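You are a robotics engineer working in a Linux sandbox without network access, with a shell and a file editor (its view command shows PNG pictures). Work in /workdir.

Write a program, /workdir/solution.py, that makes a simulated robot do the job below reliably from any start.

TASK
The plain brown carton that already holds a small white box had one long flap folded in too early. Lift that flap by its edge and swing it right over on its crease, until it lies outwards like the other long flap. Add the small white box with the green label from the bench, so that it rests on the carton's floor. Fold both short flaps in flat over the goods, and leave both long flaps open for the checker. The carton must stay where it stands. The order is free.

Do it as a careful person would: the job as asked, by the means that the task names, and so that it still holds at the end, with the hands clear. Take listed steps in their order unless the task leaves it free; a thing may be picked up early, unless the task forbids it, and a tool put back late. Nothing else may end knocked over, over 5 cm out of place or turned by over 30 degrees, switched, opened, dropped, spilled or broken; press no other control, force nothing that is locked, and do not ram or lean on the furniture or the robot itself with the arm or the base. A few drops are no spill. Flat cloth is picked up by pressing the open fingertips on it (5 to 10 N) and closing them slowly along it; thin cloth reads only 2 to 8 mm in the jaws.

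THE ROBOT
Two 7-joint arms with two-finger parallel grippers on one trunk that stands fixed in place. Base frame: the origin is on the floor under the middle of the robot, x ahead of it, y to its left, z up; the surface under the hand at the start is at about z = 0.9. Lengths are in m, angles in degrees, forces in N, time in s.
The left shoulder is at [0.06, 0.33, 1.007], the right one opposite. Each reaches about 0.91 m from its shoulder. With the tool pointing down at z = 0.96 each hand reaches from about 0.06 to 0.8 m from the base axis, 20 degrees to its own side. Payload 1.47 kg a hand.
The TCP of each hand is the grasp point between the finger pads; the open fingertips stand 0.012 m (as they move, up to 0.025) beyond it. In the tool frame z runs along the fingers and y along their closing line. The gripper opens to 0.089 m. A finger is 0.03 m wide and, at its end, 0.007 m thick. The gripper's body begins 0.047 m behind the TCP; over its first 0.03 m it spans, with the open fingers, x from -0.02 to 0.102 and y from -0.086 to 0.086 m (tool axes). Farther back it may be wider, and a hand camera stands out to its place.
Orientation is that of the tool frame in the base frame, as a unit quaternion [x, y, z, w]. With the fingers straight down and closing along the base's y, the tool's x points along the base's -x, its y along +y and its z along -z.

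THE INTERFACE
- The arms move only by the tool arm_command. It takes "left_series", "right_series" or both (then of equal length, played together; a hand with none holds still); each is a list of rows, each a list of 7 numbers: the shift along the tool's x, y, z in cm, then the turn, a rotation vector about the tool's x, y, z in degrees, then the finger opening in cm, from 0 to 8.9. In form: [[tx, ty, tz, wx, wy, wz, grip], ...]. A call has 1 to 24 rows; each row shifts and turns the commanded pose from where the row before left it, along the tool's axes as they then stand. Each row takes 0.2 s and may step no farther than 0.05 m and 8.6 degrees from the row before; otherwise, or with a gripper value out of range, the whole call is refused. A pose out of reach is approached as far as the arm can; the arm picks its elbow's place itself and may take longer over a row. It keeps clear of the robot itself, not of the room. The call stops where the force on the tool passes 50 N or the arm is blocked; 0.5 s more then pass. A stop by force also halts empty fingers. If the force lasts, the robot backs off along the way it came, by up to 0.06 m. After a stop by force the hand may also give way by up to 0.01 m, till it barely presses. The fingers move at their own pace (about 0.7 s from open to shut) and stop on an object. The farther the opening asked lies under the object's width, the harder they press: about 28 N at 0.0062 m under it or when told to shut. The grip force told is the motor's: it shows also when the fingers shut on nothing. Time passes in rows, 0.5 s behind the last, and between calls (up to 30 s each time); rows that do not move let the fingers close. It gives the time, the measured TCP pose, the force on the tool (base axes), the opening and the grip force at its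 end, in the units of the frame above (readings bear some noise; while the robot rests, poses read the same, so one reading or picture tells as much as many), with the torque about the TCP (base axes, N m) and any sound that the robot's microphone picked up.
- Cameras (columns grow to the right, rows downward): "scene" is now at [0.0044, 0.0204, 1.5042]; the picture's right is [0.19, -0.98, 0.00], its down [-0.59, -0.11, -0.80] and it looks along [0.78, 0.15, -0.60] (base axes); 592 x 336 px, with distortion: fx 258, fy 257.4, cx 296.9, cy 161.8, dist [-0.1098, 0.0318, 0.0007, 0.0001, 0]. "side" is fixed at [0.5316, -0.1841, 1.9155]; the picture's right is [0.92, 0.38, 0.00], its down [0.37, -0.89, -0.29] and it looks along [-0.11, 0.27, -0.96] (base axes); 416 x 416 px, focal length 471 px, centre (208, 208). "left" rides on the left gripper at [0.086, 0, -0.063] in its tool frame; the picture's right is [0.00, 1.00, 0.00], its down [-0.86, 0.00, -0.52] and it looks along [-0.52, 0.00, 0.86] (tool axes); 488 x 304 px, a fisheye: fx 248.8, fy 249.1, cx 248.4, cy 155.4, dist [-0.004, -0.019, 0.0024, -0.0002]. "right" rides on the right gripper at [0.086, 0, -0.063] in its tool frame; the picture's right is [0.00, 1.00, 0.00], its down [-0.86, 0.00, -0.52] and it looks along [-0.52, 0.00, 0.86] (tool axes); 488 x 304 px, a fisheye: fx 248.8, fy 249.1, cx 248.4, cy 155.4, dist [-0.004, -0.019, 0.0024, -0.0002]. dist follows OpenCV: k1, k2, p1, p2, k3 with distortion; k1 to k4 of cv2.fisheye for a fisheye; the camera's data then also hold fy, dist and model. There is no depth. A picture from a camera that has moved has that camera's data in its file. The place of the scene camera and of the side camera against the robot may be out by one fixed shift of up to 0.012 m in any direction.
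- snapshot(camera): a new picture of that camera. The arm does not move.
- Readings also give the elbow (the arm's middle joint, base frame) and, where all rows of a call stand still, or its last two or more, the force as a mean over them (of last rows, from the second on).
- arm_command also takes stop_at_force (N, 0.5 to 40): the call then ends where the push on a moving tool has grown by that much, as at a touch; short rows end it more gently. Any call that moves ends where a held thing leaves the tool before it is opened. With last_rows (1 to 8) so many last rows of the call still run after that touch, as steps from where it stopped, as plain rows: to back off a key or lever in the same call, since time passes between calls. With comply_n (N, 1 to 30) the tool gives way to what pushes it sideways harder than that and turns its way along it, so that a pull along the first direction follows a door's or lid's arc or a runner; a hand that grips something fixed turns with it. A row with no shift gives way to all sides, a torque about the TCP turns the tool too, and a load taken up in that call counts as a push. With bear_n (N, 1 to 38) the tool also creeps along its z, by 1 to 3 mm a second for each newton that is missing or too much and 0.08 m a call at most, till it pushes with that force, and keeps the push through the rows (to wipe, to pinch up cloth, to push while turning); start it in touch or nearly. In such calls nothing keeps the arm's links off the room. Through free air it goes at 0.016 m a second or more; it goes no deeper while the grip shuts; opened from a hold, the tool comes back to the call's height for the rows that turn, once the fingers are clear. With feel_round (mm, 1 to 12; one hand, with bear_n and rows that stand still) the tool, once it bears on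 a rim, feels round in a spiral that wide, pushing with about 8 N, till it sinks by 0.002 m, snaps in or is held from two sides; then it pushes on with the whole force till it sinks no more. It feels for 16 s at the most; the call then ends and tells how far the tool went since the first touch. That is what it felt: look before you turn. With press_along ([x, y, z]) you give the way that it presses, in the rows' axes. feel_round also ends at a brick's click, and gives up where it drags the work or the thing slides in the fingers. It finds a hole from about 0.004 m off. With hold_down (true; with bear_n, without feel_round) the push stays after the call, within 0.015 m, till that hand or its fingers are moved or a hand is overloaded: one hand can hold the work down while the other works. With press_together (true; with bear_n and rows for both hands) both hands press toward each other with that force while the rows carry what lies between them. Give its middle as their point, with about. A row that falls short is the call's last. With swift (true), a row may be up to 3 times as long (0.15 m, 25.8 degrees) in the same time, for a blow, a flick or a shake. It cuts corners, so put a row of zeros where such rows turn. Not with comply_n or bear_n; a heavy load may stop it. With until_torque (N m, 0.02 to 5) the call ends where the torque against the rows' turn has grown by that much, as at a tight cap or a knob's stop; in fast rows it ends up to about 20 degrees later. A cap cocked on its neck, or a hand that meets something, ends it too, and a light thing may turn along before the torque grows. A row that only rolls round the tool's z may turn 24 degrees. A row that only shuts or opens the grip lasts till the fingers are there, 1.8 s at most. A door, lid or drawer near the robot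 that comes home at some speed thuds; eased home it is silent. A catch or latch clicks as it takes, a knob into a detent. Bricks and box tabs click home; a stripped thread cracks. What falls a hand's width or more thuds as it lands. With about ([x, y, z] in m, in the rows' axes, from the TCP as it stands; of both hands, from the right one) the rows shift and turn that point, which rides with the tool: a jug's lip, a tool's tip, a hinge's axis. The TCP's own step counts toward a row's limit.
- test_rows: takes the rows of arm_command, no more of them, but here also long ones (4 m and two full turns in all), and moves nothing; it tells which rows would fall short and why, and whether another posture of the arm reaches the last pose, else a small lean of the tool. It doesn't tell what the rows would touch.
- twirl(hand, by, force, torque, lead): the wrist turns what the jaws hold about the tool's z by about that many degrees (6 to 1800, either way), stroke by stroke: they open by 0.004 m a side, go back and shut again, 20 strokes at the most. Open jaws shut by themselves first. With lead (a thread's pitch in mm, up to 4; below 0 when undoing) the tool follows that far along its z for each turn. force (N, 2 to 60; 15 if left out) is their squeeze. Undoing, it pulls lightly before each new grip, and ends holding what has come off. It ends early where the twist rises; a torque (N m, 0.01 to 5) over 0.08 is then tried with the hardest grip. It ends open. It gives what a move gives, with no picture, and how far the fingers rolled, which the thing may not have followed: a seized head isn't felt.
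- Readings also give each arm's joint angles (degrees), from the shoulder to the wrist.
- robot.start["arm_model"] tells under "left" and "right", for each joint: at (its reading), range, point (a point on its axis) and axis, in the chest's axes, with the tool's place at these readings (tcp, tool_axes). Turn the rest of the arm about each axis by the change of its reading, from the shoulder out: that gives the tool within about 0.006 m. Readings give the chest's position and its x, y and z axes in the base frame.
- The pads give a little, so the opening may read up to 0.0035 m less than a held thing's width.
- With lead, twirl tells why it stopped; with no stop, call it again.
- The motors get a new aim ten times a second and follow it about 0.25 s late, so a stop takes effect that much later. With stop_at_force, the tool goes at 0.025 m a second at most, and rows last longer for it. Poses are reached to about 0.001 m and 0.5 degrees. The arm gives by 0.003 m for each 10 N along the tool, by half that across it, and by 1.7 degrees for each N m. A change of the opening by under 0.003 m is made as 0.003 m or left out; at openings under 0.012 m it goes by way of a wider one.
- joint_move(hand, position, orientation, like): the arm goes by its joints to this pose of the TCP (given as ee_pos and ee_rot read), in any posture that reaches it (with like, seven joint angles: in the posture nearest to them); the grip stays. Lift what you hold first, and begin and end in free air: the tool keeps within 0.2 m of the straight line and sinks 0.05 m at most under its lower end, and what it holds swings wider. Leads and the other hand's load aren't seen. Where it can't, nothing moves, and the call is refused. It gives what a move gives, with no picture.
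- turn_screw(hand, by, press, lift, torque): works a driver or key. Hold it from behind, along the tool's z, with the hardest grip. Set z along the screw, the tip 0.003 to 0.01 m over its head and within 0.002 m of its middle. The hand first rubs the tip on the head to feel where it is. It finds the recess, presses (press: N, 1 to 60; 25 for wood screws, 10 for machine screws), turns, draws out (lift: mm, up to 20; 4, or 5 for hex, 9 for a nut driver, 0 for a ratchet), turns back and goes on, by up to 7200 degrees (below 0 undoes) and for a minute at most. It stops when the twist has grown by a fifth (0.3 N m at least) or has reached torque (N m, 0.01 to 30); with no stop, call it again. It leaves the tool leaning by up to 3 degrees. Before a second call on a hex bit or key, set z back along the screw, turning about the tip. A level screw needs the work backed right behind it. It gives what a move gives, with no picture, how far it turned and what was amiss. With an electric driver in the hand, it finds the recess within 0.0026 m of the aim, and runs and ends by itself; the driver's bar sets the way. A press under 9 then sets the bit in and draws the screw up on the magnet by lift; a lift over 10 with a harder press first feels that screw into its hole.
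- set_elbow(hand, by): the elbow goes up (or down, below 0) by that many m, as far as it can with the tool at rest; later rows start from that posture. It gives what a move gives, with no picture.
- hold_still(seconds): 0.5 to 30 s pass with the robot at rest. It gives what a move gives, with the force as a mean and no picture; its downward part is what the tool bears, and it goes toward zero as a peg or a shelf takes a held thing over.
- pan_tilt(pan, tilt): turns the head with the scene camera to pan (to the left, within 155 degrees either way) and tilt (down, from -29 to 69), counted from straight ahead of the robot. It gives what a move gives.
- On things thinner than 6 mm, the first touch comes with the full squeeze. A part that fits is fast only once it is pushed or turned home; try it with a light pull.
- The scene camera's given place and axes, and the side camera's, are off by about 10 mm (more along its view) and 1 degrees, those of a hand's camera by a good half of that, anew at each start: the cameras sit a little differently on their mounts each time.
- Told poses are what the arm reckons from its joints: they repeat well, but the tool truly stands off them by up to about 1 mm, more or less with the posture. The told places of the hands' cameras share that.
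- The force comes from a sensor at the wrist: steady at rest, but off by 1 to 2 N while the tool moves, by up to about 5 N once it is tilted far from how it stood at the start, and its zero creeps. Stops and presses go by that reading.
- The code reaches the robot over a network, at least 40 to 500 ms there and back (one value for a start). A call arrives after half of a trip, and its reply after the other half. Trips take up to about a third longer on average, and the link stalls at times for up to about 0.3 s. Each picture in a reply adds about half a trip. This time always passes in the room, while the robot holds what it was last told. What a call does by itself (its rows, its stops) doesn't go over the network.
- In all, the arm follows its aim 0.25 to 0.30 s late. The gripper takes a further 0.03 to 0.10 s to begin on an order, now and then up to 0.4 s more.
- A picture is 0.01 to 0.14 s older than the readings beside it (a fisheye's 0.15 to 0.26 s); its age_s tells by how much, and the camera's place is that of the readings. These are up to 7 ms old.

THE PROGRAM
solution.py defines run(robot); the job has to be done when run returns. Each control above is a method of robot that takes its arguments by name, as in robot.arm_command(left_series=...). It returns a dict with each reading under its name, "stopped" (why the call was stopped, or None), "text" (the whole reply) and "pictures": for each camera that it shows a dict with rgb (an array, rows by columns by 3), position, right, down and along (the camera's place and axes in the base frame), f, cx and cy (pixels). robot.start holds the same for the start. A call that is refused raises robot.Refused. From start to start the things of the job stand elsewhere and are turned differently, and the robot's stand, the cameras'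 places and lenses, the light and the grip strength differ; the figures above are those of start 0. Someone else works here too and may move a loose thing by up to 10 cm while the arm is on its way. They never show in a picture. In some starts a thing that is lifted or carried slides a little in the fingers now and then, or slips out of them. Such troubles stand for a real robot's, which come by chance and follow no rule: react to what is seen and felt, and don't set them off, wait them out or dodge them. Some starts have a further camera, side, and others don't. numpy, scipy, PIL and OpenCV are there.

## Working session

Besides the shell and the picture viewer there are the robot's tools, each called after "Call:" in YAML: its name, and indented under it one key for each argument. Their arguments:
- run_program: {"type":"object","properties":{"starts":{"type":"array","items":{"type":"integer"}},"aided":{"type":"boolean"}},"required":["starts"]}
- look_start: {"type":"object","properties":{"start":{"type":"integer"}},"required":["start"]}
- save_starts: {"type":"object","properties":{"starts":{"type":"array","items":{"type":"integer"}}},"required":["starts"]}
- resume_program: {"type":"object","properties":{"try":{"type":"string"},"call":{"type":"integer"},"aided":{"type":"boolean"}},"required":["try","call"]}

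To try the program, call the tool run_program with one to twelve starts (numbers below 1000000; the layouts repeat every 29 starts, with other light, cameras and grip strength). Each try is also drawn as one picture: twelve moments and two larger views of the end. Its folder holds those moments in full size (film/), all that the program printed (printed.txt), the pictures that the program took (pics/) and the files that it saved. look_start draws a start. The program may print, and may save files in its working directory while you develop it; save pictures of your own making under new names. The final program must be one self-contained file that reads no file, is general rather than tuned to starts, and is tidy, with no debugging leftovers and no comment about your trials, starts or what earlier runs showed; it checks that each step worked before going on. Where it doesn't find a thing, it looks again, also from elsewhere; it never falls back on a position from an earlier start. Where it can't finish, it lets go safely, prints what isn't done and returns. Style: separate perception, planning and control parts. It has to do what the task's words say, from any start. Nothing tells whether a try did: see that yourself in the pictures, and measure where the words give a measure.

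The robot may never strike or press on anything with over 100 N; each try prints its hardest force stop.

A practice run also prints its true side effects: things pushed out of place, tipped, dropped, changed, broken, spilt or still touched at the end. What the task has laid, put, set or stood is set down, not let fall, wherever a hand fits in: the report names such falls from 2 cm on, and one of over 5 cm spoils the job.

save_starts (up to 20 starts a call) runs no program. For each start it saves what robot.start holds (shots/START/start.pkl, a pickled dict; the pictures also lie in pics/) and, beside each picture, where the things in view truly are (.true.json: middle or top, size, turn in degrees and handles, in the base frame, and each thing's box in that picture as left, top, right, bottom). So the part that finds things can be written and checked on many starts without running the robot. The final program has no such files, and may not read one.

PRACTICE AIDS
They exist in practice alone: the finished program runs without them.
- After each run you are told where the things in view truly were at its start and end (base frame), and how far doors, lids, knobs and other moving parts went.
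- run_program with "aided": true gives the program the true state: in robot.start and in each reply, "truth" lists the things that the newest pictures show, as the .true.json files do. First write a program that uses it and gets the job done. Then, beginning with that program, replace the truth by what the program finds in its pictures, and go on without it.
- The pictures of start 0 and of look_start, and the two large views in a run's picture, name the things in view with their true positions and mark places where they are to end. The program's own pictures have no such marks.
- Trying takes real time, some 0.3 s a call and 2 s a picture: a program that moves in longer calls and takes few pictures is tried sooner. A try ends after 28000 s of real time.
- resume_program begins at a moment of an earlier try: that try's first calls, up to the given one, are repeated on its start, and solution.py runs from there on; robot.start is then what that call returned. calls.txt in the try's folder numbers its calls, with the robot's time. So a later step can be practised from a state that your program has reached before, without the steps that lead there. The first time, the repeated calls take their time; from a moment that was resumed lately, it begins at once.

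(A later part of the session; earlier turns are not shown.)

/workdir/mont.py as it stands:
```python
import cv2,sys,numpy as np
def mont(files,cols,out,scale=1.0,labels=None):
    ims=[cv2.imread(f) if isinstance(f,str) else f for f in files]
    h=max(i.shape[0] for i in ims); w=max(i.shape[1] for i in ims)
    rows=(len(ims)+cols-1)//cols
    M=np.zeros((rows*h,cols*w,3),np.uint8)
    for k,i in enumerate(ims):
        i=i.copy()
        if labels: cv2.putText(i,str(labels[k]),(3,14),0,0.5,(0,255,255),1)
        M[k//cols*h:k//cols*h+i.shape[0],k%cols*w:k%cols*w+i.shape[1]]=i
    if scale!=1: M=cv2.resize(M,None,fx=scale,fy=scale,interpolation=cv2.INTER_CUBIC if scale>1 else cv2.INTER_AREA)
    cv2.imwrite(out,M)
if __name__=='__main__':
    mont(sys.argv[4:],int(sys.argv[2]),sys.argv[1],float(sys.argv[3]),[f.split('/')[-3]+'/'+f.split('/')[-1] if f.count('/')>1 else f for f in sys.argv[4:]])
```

View /tmp/m149.png

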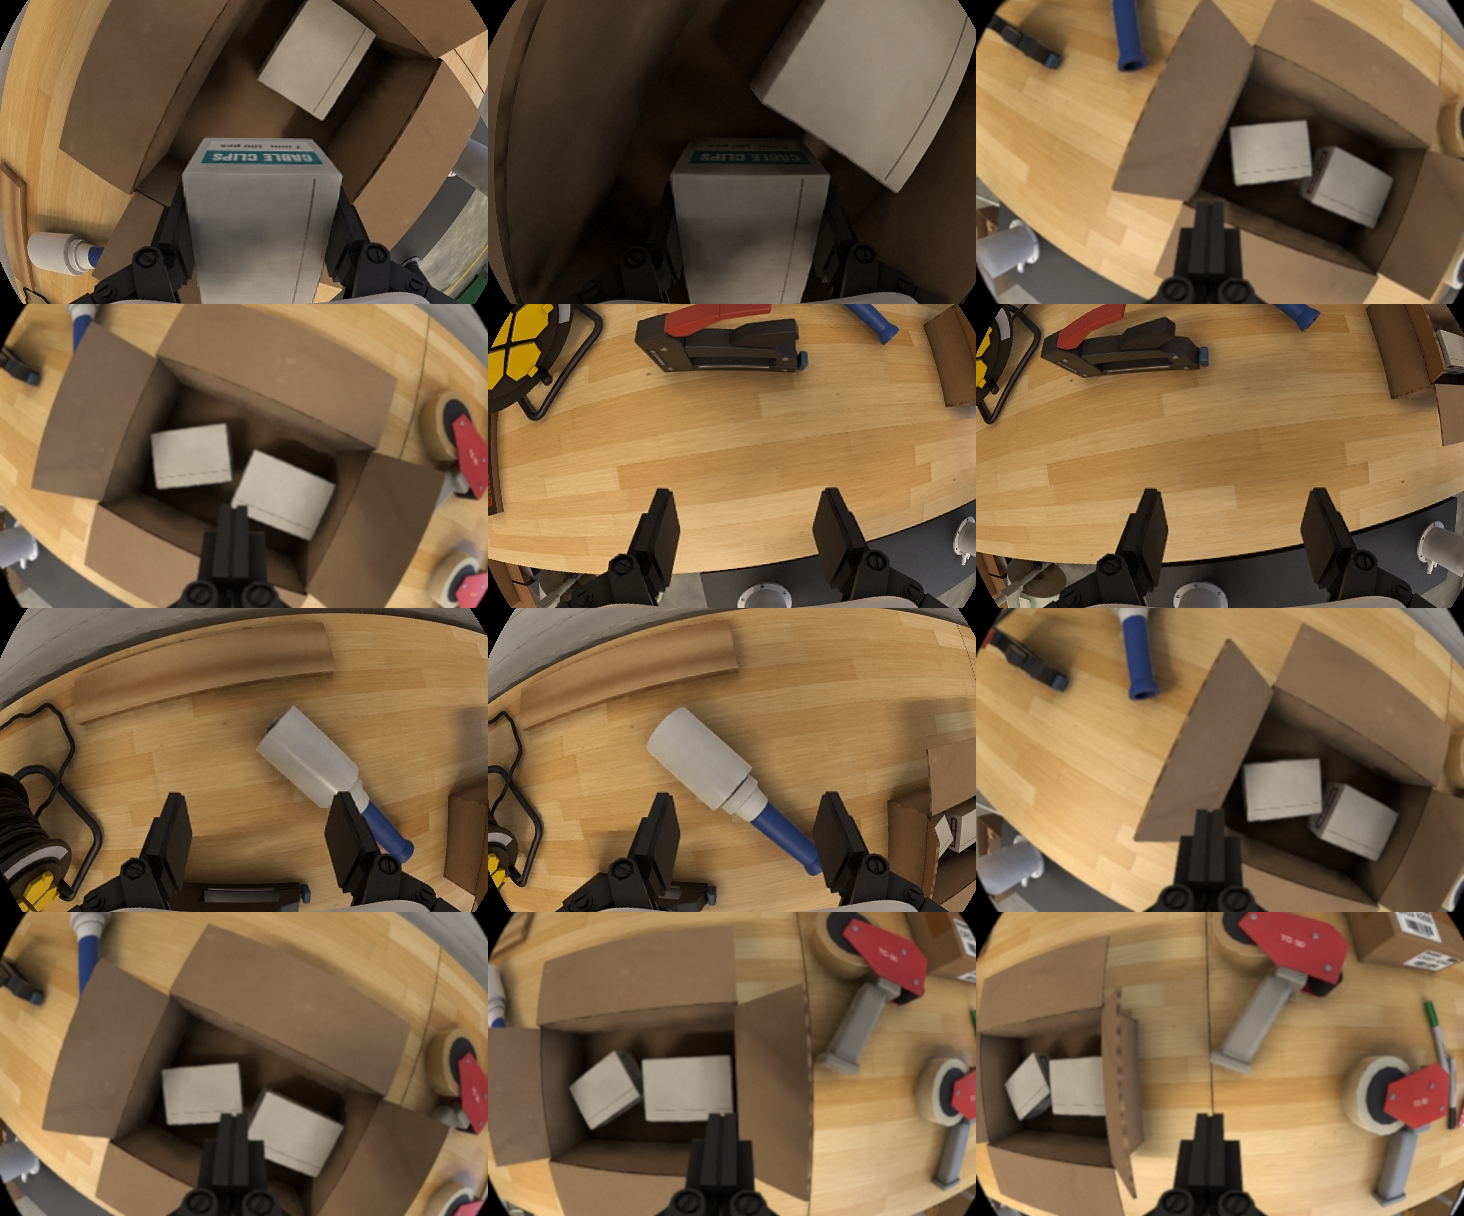

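```bash
cd /workdir; cat src/f_job.py
```

```text
# ----------------------------------------------------------------------------- the job

ATTEMPTS = 8
FREE_AIR = BENCH_Z + 0.31                   # above this a hand may stray from its path
HEAD_AIMS = ((8, 45), (35, 50), (-25, 50))
FLAP_SETS = (dict(front=180, back=20, left=125, right=125), dict(front=20, back=180, left=125, right=125))


class Job:
    def __init__(self, robot):
        self.rig = Rig(robot)
        self.carton = self.goods = self.box = self.bench = None
        self.views = []                     # those that show the carton as it now stands
        self.holder = None                  # the side that has the box in its fingers
        self.label = None                   # where on the box its camera saw green
        self.trail = []                     # the way that it has come since it took the box up
        self.fallen = False                 # whether the box fell to where it is
        self.spurned = []                   # poses of a hand from which a stroke or a grip didn't work

    # Moving about and looking

    def fixed_blocks(self):
        return (self.carton.blocks() if self.carton else []) + [self.goods] * (self.goods is not None)

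    def surroundings(self):
        return Surroundings(self.fixed_blocks(), self.bench)

    def travel(self, side, goal):
        """Takes the empty hand to goal."""
        around = Surroundings(self.fixed_blocks() + [self.box] * (self.box is not None), self.bench)
        tool = self.rig.tool(side)
        if norm(tool.place - goal.place) > 0.002 or tool.angle_to(goal) > 1:
            if not self.rig.follow(side, plan_travel(side, tool, goal, self.rig.openings[side], around)[1:]):
                raise Setback(f"the {side} hand was held up on its way")
            if goal.place[2] > FREE_AIR:
                self.rig.unwind_shoulder(side)

    def make_room_for(self, side):
        other = "left" if side == "right" else "right"
        self.travel(other, rest_pose(other))

    def park(self):
        """Both hands go up and to their own sides, the one that is farther over first."""
        for side in sorted(SHOULDERS, key=lambda side: self.rig.tool(side).place[1] * SHOULDERS[side][1]):
            self.travel(side, survey_pose(side))

    def survey(self, aim=HEAD_AIMS[0]):
        self.park()
        self.rig.aim_head(*aim)
        return self.rig.look("scene", "left", "right")

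    def look_down_on(self, target, height, side=None):
        side = side or nearest_first(target)[0]
        self.make_room_for(side)
        views = []
        for pose in viewpoints(side, target, height):
            self.travel(side, pose)
            views += self.rig.look(side)
        return views

    # The carton

    def find_carton(self):
        """Finds the carton, and from it how the cameras sit on their mounts."""
        for side in SHOULDERS:
            self.rig.unwind_wrist(side)
        for aim in HEAD_AIMS:
            views = self.survey(aim)
            support, carton = find_carton(views, FLAP_SETS)
            if support < POSSIBLE:
                continue
            for side in nearest_first(carton.place)[::-1]:
                views += self.look_down_on(carton.place, 0.42, side)
            realign(views[0], carton)
            carton = fit_carton(carton, views, WIDE_SEARCH, calibrate=True)
            if carton_support(views, carton) > LIKELY:
                self.carton, self.views, self.bench = carton, views, Bench(views, carton)
                return
        raise Setback("the carton wasn't found")

    def check_carton(self):
        """Looks at the carton anew, from above and from the sides."""
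        views = self.look_down_on(self.carton.place, 0.42) + self.survey()
        carton = fit_carton(read_flaps(self.carton, views), views, NEAR_SEARCH)
        if carton_support(views, carton) < SURE:
            shifted = fit_carton(read_flaps(fit_carton(self.carton, views, WIDE_SEARCH), views), views, NEAR_SEARCH)
            carton = max(carton, shifted, key=lambda fitted: carton_support(views, fitted))
        if carton_support(views, carton) < LIKELY:
            raise Setback("the carton doesn't look as it should")
        if self.goods is not None:
            self.goods = carton.pose.carry(self.carton.pose.relative(self.goods))
        self.carton, self.views = carton, views

    def swing(self, name, target):
        """Swings one flap on its crease, with the shut fingers behind its edge."""
        others = [self.carton.flap(other) for other in FLAPS if other != name] + self.carton.walls()
        things = [block for block in (self.goods, self.box) if block is not None]
        options = list(islice(strokes(self.carton, name, target, Surroundings(others + things, self.bench)), 4))
        if not options:
            raise Setback(f"no hand gets at the {name} flap")
        stroke = min(options, key=lambda option: failures(option.entry, self.spurned))
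        side = stroke.side
        self.make_room_for(side)
        self.rig.set_opening(side, 0.0)
        self.travel(side, stroke.entry)
        swung = self.rig.feel(side, stroke.swing[0]) and self.rig.follow(side, stroke.swing[1:], 0.01)
        if swung:
            self.rig.feel(side, stroke.end, 0.0015)
            self.carton = replace(self.carton, angles={**self.carton.angles, name: target})
        self.spurned.append(stroke.entry)
        self.rig.follow(side, [self.rig.tool(side).backed(0.04)], 0.015)
        if not swung:
            raise Setback(f"the {side} hand was held up at the {name} flap")

    def flaps_off(self, names, angle, tolerance):
        return [name for name in names if abs(self.carton.angles[name] - angle) > tolerance]

    def set_flaps(self, names, angle, tolerance):
        """Swings those of the flaps that don't lie at angle, and looks whether they then do."""
        wrong = self.flaps_off(names, angle, tolerance)
        for name in wrong:
            self.swing(name, angle)
        if wrong:
            self.check_carton()
        for name in self.flaps_off(names, angle, tolerance):
            raise Setback(f"the {name} flap doesn't lie as it should")

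    def open_long_flaps(self):
        self.set_flaps(LONG_FLAPS, 180.5, 4.5)

    def fold_short_flaps(self):
        self.set_flaps(SHORT_FLAPS, 0.5, 5)

    def find_goods(self):
        floor = self.carton.pose.to_base(grid((-0.05, 0.05), (-0.09, 0.09), 0.008, CARD).reshape(-1, 3))
        views = self.views
        for side in nearest_first(self.carton.place):
            found = find_boxes(views, floor, [GOODS_SIZE], self.carton.blocks())
            if found and found[0][0] > LIKELY:
                self.goods = found[0][1]
                return
            views = self.look_down_on(self.carton.place, 0.34, side)
        raise Setback("the box that the carton should hold wasn't found")

    # The box

    def resting_places(self, middle):
        """Where round middle the box may stand: on the bench or the carton's floor, and after a fall also higher."""
        places = grid(middle[0] + np.array([-0.15, 0.15]), middle[1] + np.array([-0.15, 0.15]), 0.008, BENCH_Z)
        places[self.carton.contains(places), 2] += CARD
        under_goods = self.goods.distance(places + 0.01 * UP) < 0
        higher = [places[under_goods] + 2 * self.goods.half[2] * UP]
        higher += [self.carton.flap(name).surface(0.012) for name in LONG_FLAPS]
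        return np.vstack([places[~under_goods]] + higher * self.fallen)

    def inspect(self, place):
        """Looks closely round a place: the evidence for the box there, the box and the views."""
        views = self.look_down_on(place, 0.33)
        support, box = find_box(views, self.resting_places(place), self.fixed_blocks())
        labelled = box is not None and any(label_of(view, box, self.fixed_blocks()).sum() > 20
                                           for view in self.views + views)
        return support + 0.1 * labelled, box, views

    def places_to_inspect(self):
        """Lists of places: where the box was last seen, what looks like it from afar, then the whole bench."""
        if self.box is not None:
            yield [self.box.place]
        places = grid((0.15, 0.75), (-0.6, 0.7), 0.01, BENCH_Z).reshape(-1, 3)
        for aim in HEAD_AIMS:
            views = self.views if aim == HEAD_AIMS[0] else self.survey(aim)
            found = find_boxes(views, places[~self.carton.contains(places)], BOX_STANCES, self.fixed_blocks())
            yield [box.place for box in distinct([pair for pair in found if pair[0] > POSSIBLE], 3, 0.1)]
        yield [np.array([x, y, BENCH_Z]) for x, y in product((0.35, 0.55), (0.4, 0.15, -0.1, -0.35))]

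    def seek_box(self):
        """Notes where the box is and what stands round it."""
        best = (0.0, None, None)
        for places in self.places_to_inspect():
            for place in places:
                best = max(best, self.inspect(place), key=lambda sighting: sighting[0])
                if best[0] > SURE:
                    break
            evidence, box, views = best
            if evidence > (LIKELY + SURE) / 2:
                break
        if evidence < LIKELY:
            raise Setback("the box to add wasn't found")
        self.box = lid_behind(views, box, self.fixed_blocks()) if box.half.argmin() == 0 else box
        self.bench = Bench(self.views + views, self.carton, box)

    def box_is_packed(self):
        lowest = np.sort(self.box.corners()[:, 2])[:4]
        return self.carton.contains(self.box.corners()).all() and np.all(lowest < BENCH_Z + CARD + 0.006)

    def take_box(self, move):
        """Goes down to the box in stages, making sure at each that it is still there, and grips it."""
        side, grip, box = move.side, move.grip, move.box
        self.make_room_for(side)
        self.rig.set_opening(side, grip.opening)
        self.travel(side, grip.tool_at(box).backed(STAND_OFFS[0]))
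        for stand_off in STAND_OFFS:
            goal = grip.tool_at(box).backed(stand_off)
            untouched = stand_off == STAND_OFFS[0] or self.rig.feel(side, goal)
            views = self.rig.look(side)
            support, seen = track_box(box, views, self.fixed_blocks(), STANDING)
            moved = support < LIKELY or norm(seen.place - box.place) > 0.008 or seen.angle_to(box) > 6
            if moved or not untouched:
                self.rig.follow(side, [goal.backed(STAND_OFFS[0] - stand_off)], 0.015)
                raise Setback("the box was moved" if moved else "the hand met something beside the box")
            box = seen
        self.label = label_of(views[0], box, self.fixed_blocks())
        self.holder, self.trail = side, [goal.shifted(LIFT * UP)]
        self.rig.set_opening(side, 2 * box.half[1] - 0.012)
        self.rig.follow(side, self.trail, 0.006)
        return replace(grip, held=goal.relative(box))

    def check_hold(self, grip):
        """The grip as it is now: the box may have slid in the fingers."""
        side = self.holder
        (view,), tool = self.rig.look(side), self.rig.tool(side)
        self.box = tool.carry(grip.held)
        if not 2 * self.box.half[1] - 0.006 < self.rig.width(side) < grip.width + 0.008:
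            self.fallen = True
            raise Setback("the box slipped out of the fingers")
        self.box = find_held(self.box, self.label, tool.to_base(grip.pads), view, self.fixed_blocks(),
                             STEADY if grip.square else TWISTING)
        return replace(grip, held=tool.relative(self.box))

    def plan_way(self, grip, packing, relay):
        """Where the held box goes, and the way there. One that sits badly goes back on the bench."""
        side, surroundings = self.holder, self.surroundings()
        tool = self.rig.tool(side)
        choices = [[relay]] if relay else []
        if not relay and (grip.firm or self.carton.contains(self.box.place)):
            choices.append(list(filter(None, [packing.best(side, grip)[1]])))
        for spots, rise in product(choices + [bench_spots(self.box, surroundings)], (0, ROOM, 2 * ROOM)):
            way = first_reached(side, grip, tool.shifted(rise * UP), spots, self.carton, surroundings)
            if way:
                return way[0], [tool] + way[1]
        raise Setback("there is no way for the box as it is held")

    def put_box(self, grip, packing, relay):
        """Carries the box, looking after each leg how it sits, and lowers it till it rests."""
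        side, planned, lowered = self.holder, None, False
        for _ in range(30):
            grip = self.check_hold(grip)
            if lowered and self.rests_on(spot):
                self.trail, self.fallen = [], False
                return
            if lowered:
                self.rig.follow(side, [self.rig.tool(side).shifted(ROOM * UP)], 0.01)
            if lowered or planned is None or grip.differs_from(planned):
                spot, path = self.plan_way(grip, packing, relay)
                planned, legs, lowered = grip, legs_of(path), False
                relay = None if self.carton.contains(spot.place) else spot
            if not legs:
                lowered = True
                if self.rig.feel(side, grip.tool_at(spot).shifted(0.012 * UP)):
                    self.rig.feel(side, grip.tool_at(spot).shifted(-0.008 * UP), 0.0015)
            elif self.rig.follow(side, legs[0], 0.025):
                self.trail += legs.pop(0)
            else:
                planned = None
        raise Setback("the box can't be set down")

    def rests_on(self, spot):
        return self.box.corners()[:, 2].min() < spot.corners()[:, 2].min() + 0.009 and self.box.angle_to(spot) < 20

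    def let_go(self):
        """Opens the fingers and lifts them clear. A box that isn't set down goes back the way it came."""
        side, rig = self.holder, self.rig
        if side is None:
            return
        if self.trail and rig.grips(side):
            rig.follow(side, [pose.shifted(ROOM * UP) for pose in self.trail[::-1]], 0.025)
            rig.feel(side, self.trail[0].shifted(-ROOM * UP), 0.002)
        self.holder, self.trail = None, []
        rig.set_opening(side, release_opening(rig.width(side) + 0.001))
        tool = rig.tool(side)
        out = np.cross(tool.axes[:, 1], np.cross(UP, tool.axes[:, 1]))
        rig.follow(side, [tool.shifted(0.05 * out)], 0.005, stop_at_force=8)

    def next_move(self, packing):
        """What to do with the box next; None once it is where it belongs."""
        packed, move = self.box_is_packed(), None
        if not lies_flat(self.box):
            move = plan_righting(self.box, self.carton, self.surroundings(), self.spurned)
        if move is None and (self.fallen or not packed):
            move = plan_move(self.box, packing, self.surroundings(), self.spurned)
        if move is None and not packed:
            raise Setback("no hand gets at the box")
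        if move is None and not lies_flat(self.box):
            print("The box lies toppled on the carton's floor, and no hand gets at it to right it.")
        return move

    def add_box(self):
        """Moves the box, by way of a better place on the bench if need be, until it is seen on the carton's floor."""
        self.set_flaps(SHORT_FLAPS, 140, 50)
        if self.goods is None:
            self.find_goods()
        for _ in range(6):
            self.seek_box()
            packing = Packing(self.carton, self.surroundings(), self.box.half)
            move = self.next_move(packing)
            if move is None:
                return
            self.spurned.append(move.grip.tool_at(move.box))
            self.put_box(self.take_box(move), packing, move.relay)
            self.let_go()
        raise Setback("the box won't go in")

    # Setbacks

    def persist(self, step):
        """Does a step. After a setback it lets go, looks at the carton anew and tries again."""
        for attempt in range(1, ATTEMPTS + 1):
            try:
                if attempt > 1 and self.carton:
                    self.let_go()
                    self.check_carton()
                return step()
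            except Setback as setback:
                if attempt == ATTEMPTS:
                    raise
                print(f"Trying again: {setback}.")

    def withdraw(self):
        for action in (self.let_go, self.park):
            with suppress(Setback):
                action()


def run(robot):
    job = Job(robot)
    steps = [("finding the carton", job.find_carton),
             ("opening the long flap", job.open_long_flaps),
             ("adding the box", job.add_box),
             ("folding in the short flaps", job.fold_short_flaps),
             ("leaving both long flaps open", job.open_long_flaps)]
    try:
        while steps:
            job.persist(steps[0][1])
            steps.pop(0)
        print("Done.")
    except Setback as setback:
        print(f"Not done: {', '.join(name for name, _ in steps)} ({setback}).")
    finally:
        job.withdraw()
```

```bash
cd /workdir; cat build.sh; cat dev/wrap.py; cat dev/ed.py; for f in dev/t60.py dev/t61.py dev/t62.py; do echo "#### $f"; cat $f; done; cat dev/brief.sh dev/show.sh
```

```text
#!/bin/sh
cd /workdir
if [ "$1" = final ]; then cat src/*.py > solution.py; else cat src/*.py dev/wrap.py > solution.py; fi
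python3 -c "import ast;ast.parse(open('/workdir/solution.py').read())"


# ============ DEV WRAPPER ============
import pickle as _pk, time as _time, sys as _sys, traceback as _tb
_run = run
_OUT = None
def _say(*a):
    _OUT.write(' '.join(str(x) for x in a) + '\n'); _OUT.flush()
class _Rec:
    def __init__(s, robot):
        s._r = robot; s.start = robot.start; s.Refused = robot.Refused; s.log = [('start', None, robot.start)]; s.truth = {}; s.t = 0; s.note(robot.start)
    def note(s, rep):
        for t in rep.get('truth') or []: s.truth[t['name']] = t
        s.t = rep.get('t', s.t)
    def __getattr__(s, name):
        f = getattr(s._r, name)
        def call(**kw):
            try: rep = f(**kw)
            except s.Refused as e:
                _say('      REFUSED', name, e); raise
            s.log.append((name, kw, rep)); s.note(rep)
            if name == 'set_elbow': _say('      #%d elbow' % (len(s.log) - 1), kw['hand'], rep[kw['hand'] + '_elbow'], rep[kw['hand'] + '_joint angles'][2], rep['stopped'])
            if name == 'joint_move': _say('      #%d joint_move' % (len(s.log) - 1), kw['hand'], s.log[-2][2].get(kw['hand'] + '_joint angles'), '=>', rep[kw['hand'] + '_joint angles'], kw['position'], rep[kw['hand'] + '_ee_pos'], rep['stopped'], 'dt %.1f' % (rep['t'] - s.log[-2][2].get('t', 0)))
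            if name == 'arm_command':
                side = 'left' if 'left_series' in kw else 'right'
                snd = [l for l in rep['text'].split('\n') if 'sound' in l.lower() or 'heard' in l.lower()]
                if rep['stopped'] or snd: _say('      #%d STOP' % (len(s.log) - 1), side, (rep['stopped'] or '')[:70], rep[side + '_ee_pos'], rep[side + '_force'], rep[side + '_width'], snd)
            return rep
        return call
def _d(x):
    if isinstance(x, Block):
        return 'Box(%s y%.0f tilt%.0f h%.0f)' % (x.place.round(4).tolist(), heading(x.axes[:, 0]), np.degrees(np.arccos(min(1, abs(x.axes[2, 2])))), x.half[2] * 2000)
    if isinstance(x, Pose): return 'P(%s y%.0f z%s)' % (x.place.round(3).tolist(), heading(-x.axes[:, 0]), x.axes[:, 2].round(2).tolist())
    if isinstance(x, Carton): return 'Carton(%s %.1f %s)' % (x.place[:2].round(4).tolist(), x.yaw, [round(float(v), 1) for v in x.angles.values()])
    if isinstance(x, Grip): return 'Grip(%s z%s o%.3f c%.1f)' % (x.held.place.round(4).tolist(), x.held.axes[2].round(2).tolist(), x.opening, x.cost)
    if isinstance(x, Move): return 'Move(%s %s %s relay=%s)' % (x.side, _d(x.grip), _d(x.grip.tool_at(x.box)), _d(x.relay))
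    if isinstance(x, Stroke): return 'Stroke(%s %s)' % (x.side, _d(x.entry))
    if isinstance(x, (tuple, list)): return '[' + ', '.join(_d(v) for v in x[:3]) + ('..%d' % len(x) if len(x) > 3 else '') + ']'
    if isinstance(x, (float, np.floating)): return '%.3f' % x
    if isinstance(x, np.ndarray): return str(x.round(3).tolist())
    return str(x) if isinstance(x, (str, bool, int, type(None), np.bool_)) else type(x).__name__
def _trace(rec):
    G = globals(); depth = [0]
    def wrap(owner, name, args=False, result=True):
        f = owner[name] if isinstance(owner, dict) else getattr(owner, name)
        def g(*a, **k):
            t = _time.process_time()
            if args: _say('  ' * depth[0] + '#%d t%.0f > %s' % (len(rec.log) - 1, rec.t, name), *[_d(x) for x in a[1:]])
            depth[0] += 1
            try: r = f(*a, **k)
            except Setback as e:
                _say('  ' * depth[0] + '!! %s: %s' % (name, e)); raise
            finally: depth[0] -= 1
            if result and not (name == 'follow' and r):
                extra = ''
                if name in ('track_box', 'find_boxes', 'find_held') and 'box of cable clips' in rec.truth:
                    t_ = rec.truth['box of cable clips']; extra = '  TRUE %s y%s tilt%s' % (t_['centre'], t_['yaw'], t_['tilt'])
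                if name == 'follow': extra = _d(a[0].tool(a[1])) + ' wanted ' + _d(a[2][-1])
                _say('  ' * depth[0] + '#%d %s -> %s (%.1fs)%s' % (len(rec.log) - 1, name, _d(r), _time.process_time() - t, extra))
            return r
        if isinstance(owner, dict): owner[name] = g
        else: setattr(owner, name, g)
    for n in ('find_carton', 'carton_support', 'find_boxes', 'track_box', 'find_held', 'plan_move', 'plan_righting', 'read_flaps', 'find_box'): wrap(G, n)
    fc = G['fit_carton']
    def fc2(c, v, *a, **k):
        r = fc(c, v, *a, **k)
        if len(v) > 3: _say('  ' * depth[0] + 'fit_carton', _d(r))
        return r
    G['fit_carton'] = fc2
    for n in ('swing', 'inspect', 'take_box', 'put_box', 'let_go', 'check_carton', 'seek_box'): wrap(Job, n, True, False)
    wrap(Job, 'plan_way'); wrap(Rig, 'follow'); wrap(Job, 'set_flaps', False, False)
def run(robot, save=True):
    global _OUT
    _OUT = open('out.txt', 'w') if save else _sys.stdout
    rec = _Rec(robot); _trace(rec)
    try: _run(rec)
    except Exception:
        _say(_tb.format_exc()); raise
    finally:
        _say('end t', rec.t, 'calls', len(rec.log), 'cpu %.0f' % _time.process_time())
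        if save: _pk.dump(rec.log, open('log.pkl', 'wb'))
def sub(path, old, new):
    s=open(path).read(); assert s.count(old)==1,(path,old,s.count(old)); open(path,'w').write(s.replace(old,new))
def between(path, a, b, new):
    s=open(path).read(); assert s.count(a)==1,(a,s.count(a)); i=s.index(a); j=s.index(b,i+1) if b else len(s); open(path,'w').write(s[:i]+new+s[j:])
A,B,C,D,E,F=['/workdir/src/'+n for n in ('a_geometry.py','b_fit.py','c_find.py','d_plan.py','e_control.py','f_job.py')]
#### dev/t60.py
# first steps of each run, old against new: carton, goods, far search
from data import *
D=pickle.load(open('/workdir/dev/insp.pkl','rb'))
old={}; exec(''.join(open(f).read() for f in sorted(glob.glob('/workdir/src_bak4/*.py'))),old)
runs=[r for r in sorted({d['run'] for d in D}) if r[:3] in('013','014','019','020','021','023')]
for run in runs[int(sys.argv[1])::int(sys.argv[2])]:
    R=Replay(run); d=[d for d in D if d['run']==run and d['sup']>0.75][0]; o=[]
    snaps=R.snaps(); k=[n for n,i in enumerate(snaps) if R.log[i][1]['camera']=='scene'][1]
    for mode in ('old','new'):
        R.mounts.update(zero())
        get=(lambda i:R.view(i)) if mode=='new' else (lambda i:(lambda v:old['View'](v.name,v.picture,v.mounts,v.robot_blocks))(R.view(i)))
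        views=[get(i) for i in snaps[:7]]
        sup,c=find_carton(views[:3],FLAP_SETS); c=fit_carton(c,views,WIDE_SEARCH,calibrate=True); s1=carton_support(views,c)
        views=[get(i) for i in snaps[k-2:k+3]]
        c=fit_carton(replace(c,angles={**c.angles,'back':180.}),views,NEAR_SEARCH); s2=carton_support(views,c)
        floor=c.pose.to_base(grid((-0.05, 0.05), (-0.09, 0.09), 0.008, CARD).reshape(-1, 3))
        sg,g=find_boxes(views, floor, [GOODS_SIZE], c.blocks())[0]
        places = grid((0.15, 0.75), (-0.6, 0.7), 0.01, BENCH_Z).reshape(-1, 3)
        found=find_boxes(views, places[~c.contains(places)], BOX_STANCES, c.blocks()+[g])
        t=[s for s,b in found if norm((b.place-d['at'])[:2])<0.04]; f=[s for s,b in found if norm((b.place-d['at'])[:2])>0.1]
        o.append('%.2f %.2f %.2f [%.1f %.1f] goods %.2f %.3f far %.2f/%.2f'%(sup,s1,s2,c.angles['front'],c.angles['back'],sg,g.place[1]-c.place[1],max(t,default=0),max(f,default=0)))
    print(run[9:],' | '.join(o))
#### dev/t61.py
from data import *
for run in sys.argv[1:]:
    R=Replay(run); snaps=R.snaps(); k=[n for n,i in enumerate(snaps) if R.log[i][1]['camera']=='scene'][1]
    views=[R.view(i) for i in snaps[:7]]
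    sup,c=find_carton(views[:3],FLAP_SETS); c=fit_carton(c,views,WIDE_SEARCH,calibrate=True)
    print(run,c.place,c.yaw,{k:round(float(v),1) for k,v in c.angles.items()}); print({n:(m*1000).round().tolist() for n,m in R.mounts.items()})
    print([(v.name,round(carton_support([v],c),2)) for v in views])
    v2=[R.view(i) for i in snaps[k-2:k+3]]; c2=fit_carton(replace(c,angles={**c.angles,'back':180.}),v2,NEAR_SEARCH)
    print([(v.name,round(carton_support([v],c2),2)) for v in v2])
def crop(v,c):
    p=v.project(c.place+0.1*UP).astype(int); H,W=v.rgb.shape[:2]; x0=np.clip(p[0]-120,0,W-240); y0=np.clip(p[1]-100,0,H-200)
    return draw(v,[Outline.of(v,[c.flap(n) for n in FLAPS],c.walls(),flaps=True)],2)[2*y0:2*y0+400,2*x0:2*x0+480]
mont([crop(v,c) for v in views]+[crop(v,c2) for v in v2[2:4]],3,'/workdir/v/a.png',1.0)
#### dev/t62.py
from data import *
D=pickle.load(open('/workdir/dev/insp.pkl','rb')); first=pickle.load(open('/workdir/dev/first.pkl','rb')); rng=np.random.default_rng(1)
runs=[r for r in sorted({d['run'] for d in D}) if r[:3] in('013','014','019','020','021','023')]
for run in runs[int(sys.argv[1])::int(sys.argv[2])]:
    R=Replay(run); snaps=R.snaps(); o=[]
    for extra in (0,1):
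        R.mounts.update(zero()); views=[R.view(i) for i in snaps[:7]]
        if extra:
            e=rng.normal(size=6)*np.array([.008,.008,.02,.02,.02,.015]); views[0].told=views[0].told.carry(Pose(e[:3],Rotation.from_rotvec(e[3:]).as_matrix()))
        sup,c0=find_carton(views[:3],FLAP_SETS); m=dict(R.mounts)
        a=fit_carton(c0,views,WIDE_SEARCH,calibrate=True); s0=carton_support(views[:1],a)
        R.mounts.update(m); realign(views[0],c0); c=fit_carton(c0,views,WIDE_SEARCH,calibrate=True)
        o.append('%.2f old %.2f new %.2f/%.2f %s'%(sup,s0,carton_support(views[:1],c),carton_support(views[1:],c),'' if extra else (R.mounts['scene']*1000).round().astype(int).tolist()))
    print(run[9:],' | '.join(o))
#!/bin/sh
# brief.sh run: moves, holds and setbacks
grep "plan_move\|find_held\|STOP\|!! [pctf]\|find_box ->\|plan_way\|follow ->" /workdir/runs/$1/out.txt | sed -e 's/ tilt0//g; s/ h50//g; s/([0-9.]*s)//; s/stopped in row/row/; s/the force on the tool changed by as mu[c]*/force/; s/  */ /g; s/Box(//g; s/find_held ->/H/; s/, \[P(.*//; s/ -> / /' | cut -c1-${W:-170}
#!/bin/sh
# show.sh run [from-pattern] [lines]
sed -n "/${2:-plan_move}/,\$p" /workdir/runs/$1/out.txt | grep -v "plan_carry -> \[" | sed -e 's/ tilt0//g; s/ h50//g; s/(0\.[0-9]s)//; s/stopped in row/row/; s/the force on the tool changed by as muc/force/' | cut -c1-${W:-200} | head -${3:-60}
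```

```bash
cd /workdir; sed -n 328,412p solution.py; cat src/e_control.py
```

```text
    def shows(self, colour, points):
        return sample(self.colours[colour], self.project(points))

    def sweep(self, blocks, shifts, spacing):
        """For each shift of the blocks, roughly how well their silhouettes lie on edges."""
        total, count = np.zeros(len(shifts)), np.zeros(len(shifts))
        for block in blocks:
            local, ways, signs = edge_points(block, spacing)
            rows, columns = np.nonzero(faces_shown(block, signs, self.camera().place - shifts) == 1)
            pixels, ways = self.project_edges(block.to_base(local)[columns] + shifts[rows],
                                              (ways @ block.axes.T)[columns])
            doubled = np.stack([ways[:, 0] ** 2 - ways[:, 1] ** 2, 2 * ways[:, 0] * ways[:, 1]], -1)
            total += np.bincount(rows, np.sum(sample(self.edge_field, pixels) * doubled, -1)
                                 * self.framed(pixels), len(shifts))
            count += np.bincount(rows, minlength=len(shifts))
        return total / np.maximum(count, 1)


def sample(image, pixels):
    """Values of an image at pixels (any shape by 2), linearly interpolated."""
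    flat = pixels.reshape(-1, 2).astype(np.float32)
    padded = np.pad(flat, ((0, 1024 - len(flat) % 1024), (0, 0))).reshape(-1, 1024, 2)
    values = cv2.remap(image, padded, None, cv2.INTER_LINEAR, borderMode=cv2.BORDER_REPLICATE)
    return values.reshape(-1, *image.shape[2:])[:len(flat)].reshape(*pixels.shape[:-1], *image.shape[2:])


def edge_points(block, spacing):
    """Points on a block's edges in its own frame, the edges' directions, and the faces that meet there."""
    local, ways, signs = [], [], []
    for along, first, second in product(np.flatnonzero(block.half > CARD), (-1, 1), (-1, 1)):
        count = max(2, int(2 * block.half[along] / spacing))
        ticks = ((np.arange(count) + 0.5) / count * 2 - 1) * 0.95
        way, sign = np.zeros((count, 3)), np.zeros((count, 3))
        way[:, along], sign[:, (along + 1) % 3], sign[:, (along + 2) % 3] = 1, first, second
        local.append((sign + ticks[:, None] * way) * block.half)
        ways.append(way)
        signs.append(sign)
    return np.vstack(local), np.vstack(ways), np.vstack(signs)


def faces_shown(block, signs, eyes):
    """How many of each edge's two faces are turned to the eye. With one, it is on the silhouette."""
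    return np.sum(signs * block.to_local(eyes)[..., None, :] > block.half, axis=-1)


@dataclass
class Outline:
    """Points on the edges that some blocks show in a view, each in its own block's frame."""
    view: View
    owner: np.ndarray
    local: np.ndarray
    points: np.ndarray
    tangents: np.ndarray
    outer: np.ndarray                       # whether it is on the silhouette

    @classmethod
    def of(cls, view, blocks, screens=(), spacing=0.008, flaps=False):
        """screens may hide edges. Of flaps only the silhouette counts, and not the crease at -x."""
        eye = view.camera().place
        parts = []
        for index, block in enumerate(blocks):
            local, ways, signs = edge_points(block, spacing)
            faces = faces_shown(block, signs, eye)
            keep = (faces == 1) & (signs[:, 0] >= 0) if flaps else faces > 0
            parts.append((np.full(keep.sum(), index), local[keep], block.to_base(local[keep]),
                          ways[keep] @ block.axes.T, faces[keep] == 1))
        fields = [np.concatenate(part) for part in zip(*parts)]
        keep = view.sees(fields[2], [block.grown(-0.0005) for block in blocks] + list(screens))
        return cls(view, *(field[keep] for field in fields))

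    @property
    def zoom(self):
        """Pixels per m at each point."""
        return self.view.picture["f"] / norm(self.points - self.view.camera().place)

    def placed(self, blocks):
        places, axes = np.array([b.place for b in blocks]), np.array([b.axes for b in blocks])
        return places[self.owner] + np.einsum("nij,nj->ni", axes[self.owner], self.local)

    def match(self, search):
        """For each point the picture's edge within search (m): pixel, normal, miss (px), contrast."""
        pixels, ways = self.view.project_edges(self.points, self.tangents)
        normals = np.stack([-ways[:, 1], ways[:, 0]], -1)
        span = np.maximum(2.0, search * self.zoom)
        steps = np.arange(-np.ceil(span.max()) - 2, np.ceil(span.max()) + 3)


# ----------------------------------------------------------------------------- control

class Setback(Exception):
    """A step that didn't work."""


class Rig:
    """The robot's arms, head and cameras."""

    def __init__(self, robot):
        self.robot, self.readings = robot, robot.start
        self.openings = {side: min(WIDEST, self.width(side)) for side in SHOULDERS}
        self.mounts, self.casts = {name: np.zeros(6) for name in MOUNT_SPREAD}, {}

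    def tool(self, side):
        return Pose(np.array(self.readings[side + "_ee_pos"]),
                    Rotation.from_quat(self.readings[side + "_ee_rot"]).as_matrix())

    def width(self, side):
        return self.readings[side + "_width"]

    def grips(self, side):
        return self.width(side) > self.openings[side] + 0.005

    def call(self, control, **arguments):
        try:
            self.readings = control(**arguments)
        except self.robot.Refused as refusal:
            raise Setback(f"the robot refused a call: {refusal}") from refusal

    def command(self, side, moves, **options):
        rows = [[float(value) for value in (*move, 100 * self.openings[side])] for move in moves]
        self.call(self.robot.arm_command, **{side + "_series": rows}, **options)

    def keep_elbow_up(self, side):
        """The robot lets the elbow sink as the hand moves about, and the forearm with it."""
        if self.readings[side + "_elbow"][2] < highest_elbow(side, self.tool(side)) - 0.04:
            self.call(self.robot.set_elbow, hand=side, by=0.3)

    def follow(self, side, path, step=0.035, **options):
        """Moves the hand through the poses of path, and tells whether it got to the last one unhindered."""
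        poses = [self.tool(side)]
        for goal in path:
            start = poses[-1]
            spin = Rotation.from_matrix(start.axes.T @ goal.axes).as_rotvec()
            count = int(max(norm(goal.place - start.place) / step, start.angle_to(goal) / 7.5)) + 1
            for share in np.arange(1, count + 1) / count:
                shift, turning = share * (goal.place - start.place), Rotation.from_rotvec(share * spin).as_matrix()
                poses.append(start.shifted(shift).turned(turning))
        rows = 24 if options else 12
        for first in range(1, len(poses), rows):
            part = [self.tool(side)] + poses[first:first + rows]
            steps = [before.relative(after) for before, after in zip(part, part[1:])]
            self.command(side, [(*100 * step.place, *Rotation.from_matrix(step.axes).as_rotvec(degrees=True))
                                for step in steps], **options)
            tool = self.tool(side)
            if self.readings["stopped"] or norm(tool.place - part[-1].place) > 0.008 or tool.angle_to(part[-1]) > 4:
                return False
            if not options:
                self.keep_elbow_up(side)
        return True

    def feel(self, side, goal, step=0.004):
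        """Moves slowly to goal and stops at a touch; tells whether it got there untouched."""
        return self.follow(side, [goal], step, stop_at_force=4.5)

    def set_opening(self, side, opening):
        if abs(opening - self.openings[side]) > 0.001:
            self.openings[side] = opening
            self.command(side, [np.zeros(6)])

    def unwind_shoulder(self, side):
        """With the upper arm near upright, the first and third joints wind up against each other."""
        first, _, third, *others = self.readings[side + "_joint angles"]
        if abs(third) > 45:
            with suppress(Setback):
                self.call(self.robot.joint_move, hand=side, position=self.readings[side + "_ee_pos"],
                          orientation=self.readings[side + "_ee_rot"], like=[first + third, 0, 0, *others])

    def unwind_wrist(self, side):
        """Turns the hand away from the nearer end of its last joint's range."""
        model = self.robot.start["arm_model"][side]
        way = -np.sign(model["at"][6] * np.dot(model["axis"][6], model["tool_axes"][2]))
        self.command(side, [(0, 0, 0, 0, 0, 8 * way)] * 3)

    def aim_head(self, pan, tilt):
        self.call(self.robot.pan_tilt, pan=pan, tilt=tilt)

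    def hiding_blocks(self, camera):
        """The parts of the robot that may stand in a camera's way."""
        blocks = []
        for side, shoulder in SHOULDERS.items():
            tool = self.tool(side)
            if side == camera:
                gap = self.width(side) + 0.013 * self.grips(side)       # a held thing shows right up to the pads
                blocks += [tool.carry(block).grown(0.004) for block in finger_blocks(gap)]
            else:
                joints = [shoulder, np.array(self.readings[side + "_elbow"]), tool.to_base(WRIST), tool.place]
                blocks += [Block.beam(start, end, 0.06, 0.06) for start, end in zip(joints, joints[1:])]
        return blocks

    def look(self, *cameras):
        self.call(self.robot.hold_still, seconds=0.5)
        return [View(camera, self.robot.snapshot(camera=camera)["pictures"][camera], self.mounts, self.casts,
                     self.hiding_blocks(camera)) for camera in cameras]
```

```bash
cd /workdir; cat dev/data.py; cat runs/025_start149/pics/129_right.json; cp -r src src_bak5; ./build.sh; wc -l solution.py
```

```text
import sys,pickle,glob,time,os
sys.path+=['/workdir','/workdir/dev']
exec(''.join(open(f).read() for f in sorted(glob.glob('/workdir/src/*.py'))),globals())
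from mont import mont
np.set_printoptions(precision=3,suppress=True,linewidth=200)
def logs(pat='runs/006_start*'):
    for d in sorted(glob.glob('/workdir/'+pat),key=lambda d:(d.split('start')[0],int(d.split('start')[1]))):
        if os.path.exists(d+'/log.pkl'): yield d.split('/')[-1],pickle.load(open(d+'/log.pkl','rb'))
def tcp(rep,h): return Pose(np.array(rep[h+'_ee_pos']),Rotation.from_quat(rep[h+'_ee_rot']).as_matrix())
def mkview(l,mounts,g=0.008):
    c=l['cam']; f=[]
    if c!='scene': f=[tcp(l['rep'],c).carry(b).grown(g) for b in finger_blocks(l['rep'][c+'_width'])]
    return View(c,l["pic"],mounts,f)
def zero(): return {n:np.zeros(6) for n in MOUNT_SPREAD}
def tcarton(l):
    T=l['truth']; o=T['order box']
    return Carton(np.array([*o['centre'][:2],0.9]),o['yaw']+90,{n:T['order box %s %s flap'%('long' if n in LONG_FLAPS else 'short',n)]['now'] for n in FLAPS})
def pick(L,tag,cam): return [l for l in L if l['tag']==tag and l['cam']==cam]
def draw(view,outlines,k=2):
    im=cv2.resize(view.picture['rgb'][...,::-1],None,fx=k,fy=k,interpolation=cv2.INTER_CUBIC)
    for o in outlines:
        for p,s in zip(view.project(o.points),o.support()):
            cv2.circle(im,tuple(int(round(((v+0.5)*k-0.5)*16)) for v in p),20,(0,int(255*s),int(255*(1-s))),-1,cv2.LINE_AA,4)
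    return im
import json
def shots(rng=range(40)):
    for s in rng:
        d=pickle.load(open(f'/workdir/shots/{s}/start.pkl','rb')); th={}
        for f in glob.glob(f'/workdir/shots/{s}/pics/*.true.json'):
            for t in json.load(open(f))['things']: th[t['name']]=t
        yield s,[dict(tag='start',cam=c,pic=d['pictures'][c],rep=d,truth=th) for c in('scene','left','right')]
def tbox(l,name='box of cable clips'):
    t=l['truth'][name]; return Block(np.array(t['centre']),turn('z',t['yaw']),np.array(t['size'])/2)

class Replay:
    """A log of the dev wrapper."""
    def __init__(s, run):
        s.log = pickle.load(open(f'/workdir/runs/{run}/log.pkl', 'rb')); s.mounts = zero()
        s.rig = Rig(type('R', (), dict(start=s.log[0][2]))()); s.rig.mounts = s.mounts
        for i in s.snaps()[:3]: s.view(i).colours
    def snaps(s, a=0, b=10**9): return [i for i, l in enumerate(s.log) if l[0] == 'snapshot' and a <= i <= b]
    def readings(s, i):
        while 'left_ee_pos' not in s.log[i][2]: i -= 1
        return s.log[i][2]
    def tool(s, i, side): return tcp(s.readings(i), side)
    def view(s, i):
        cam = s.log[i][1]['camera']; s.rig.readings = s.readings(i)
        return View(cam, s.log[i][2]['pictures'][cam], s.mounts, s.rig.casts, s.rig.hiding_blocks(cam))
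    def truth(s, i):
        T = {}
        for l in s.log[:i + 1]:
            for t in l[2].get('truth') or []: T[t['name']] = t
        return T
    def box(s, i, name='box of cable clips'): return tbox(dict(truth=s.truth(i)), name)
    def carton(s, i): return tcarton(dict(truth=s.truth(i)))
    def calibrate(s):
        ids = s.snaps(0, 24); views = [s.view(i) for i in ids]
        c = fit_carton(s.carton(ids[-1]), views, WIDE_SEARCH, calibrate=True); s.first = views
        return c
{"position": [0.5011, -0.0721, 1.2306], "right": [0.4075, -0.9132, -0.0009], "down": [-0.913, -0.4074, 0.0211], "along": [-0.0197, -0.0078, -0.9998], "f": 248.8, "cx": 248.4, "cy": 155.4, "fy": 249.1, "dist": [-0.004, -0.019, 0.0024, -0.0002], "model": "fisheye", "age_s": 0.215}1683 solution.py
```

Call:
run_program:
  starts: [149]

```text
start 149: the program ran to its end; ended at 423 s after 227 calls; force stops 0; side effects: none; picture: runs/026_start149/film.png
truly, at the start (base frame, m): order box long back flap middle [0.576, -0.18, 1.023], turned to 21.6 degrees (shut 0.0, open 190.0); box of cable clips middle [0.411, 0.278, 0.925], turned -47.0 degrees; order box inside top [0.53, -0.18, 0.904], turned -90.0 degrees; order box short left flap middle [0.53, -0.039, 1.036], turned to 125.0 degrees (shut 0.0, open 190.0); order box short right flap middle [0.53, -0.321, 1.036], turned to 125.0 degrees (shut 0.0, open 190.0); order box long front flap middle [0.407, -0.18, 1.007], turned to 180.5 degrees (shut 0.0, open 190.0); order box middle [0.53, -0.18, 0.953], turned -90.0 degrees; stretch film dispenser middle [0.669, 0.163, 0.936], turned -52.0 degrees; staple gun magazine slider middle [0.529, 0.234, 0.916], slid to 0.0 (shut 0.0, open 0.09); staple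 gun lever middle [0.548, 0.356, 1.032], turned to -0.0 degrees (shut 0.0, open 22.0); box of wood screws middle [0.53, -0.24, 0.934], turned -90.0 degrees; staple gun middle [0.545, 0.336, 0.961], turned -99.0 degrees; stretch film dispenser film roll middle [0.729, 0.21, 0.936], turned to -0.0 degrees (shut 0.0, open 360.0)
truly, at the end (base frame, m): order box long back flap middle [0.653, -0.18, 1.007], turned to 181.3 degrees (shut 0.0, open 190.0); box of cable clips middle [0.526, -0.126, 0.929], turned 75.0 degrees; order box inside top [0.53, -0.18, 0.904], turned -90.0 degrees; order box short left flap middle [0.53, -0.102, 1.003], turned to 0.6 degrees (shut 0.0, open 190.0); order box short right flap middle [0.53, -0.258, 1.003], turned to 0.7 degrees (shut 0.0, open 190.0); order box long front flap middle [0.407, -0.18, 1.007], turned to 181.1 degrees (shut 0.0, open 190.0); staple gun lever middle [0.548, 0.356, 1.032], turned to -0.0 degrees (shut 0.0, open 22.0); staple gun middle [0.545, 0.336, 0.961], turned -99.0 degrees; box of wood screws middle [0.53, -0.24, 0.934], turned -90.0 degrees; order box middle [0.53, -0.18, 0.953], turned -90.0 degrees; staple gun magazine slider middle [0.529, 0.234, 0.916], slid to 0.0 (shut 0.0, open 0.09); cable reel first socket flap middle [0.605, 0.603, 1.096], turned to 0.0 degrees (shut 0.0, open 95.0); stretch film dispenser middle [0.669, 0.163, 0.936], turned -52.0 degrees
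truly, parts that move: order box long back flap turns from 0 (shut) to 190 (open) degrees: 21.6 at the start, 21.6 to 181.3 on the way, 181.3 at the end; order box short left flap turns from 0 (shut) to 190 (open) degrees: 125 at the start, 0.6 to 125.2 on the way, 0.6 at the end; order box short right flap turns from 0 (shut) to 190 (open) degrees: 125 at the start, 0.7 to 125.2 on the way, 0.7 at the end; order box long front flap turns from 0 (shut) to 190 (open) degrees: 180.5 at the start, 180.5 to 181.1 on the way, 181.1 at the end; staple gun magazine slider slides from 0 (shut) to 90 (open) mm: 0 at the start, 0 to 0 on the way, 0 at the end; staple gun lever turns from 0 (shut) to 22 (open) degrees: -0 at the start, -0 to -0 on the way, -0 at the end; stretch film dispenser film roll turns from 0 (shut) to 360 (open) degrees: -0 at the start, -0 to -0 on the way, -0 at the end; cable reel first socket flap turns from 0 (shut) to 95 (open) degrees: 0 at the start, 0 to 0 on the way, 0 at the end
Trying again: the box was moved.
Done.
```

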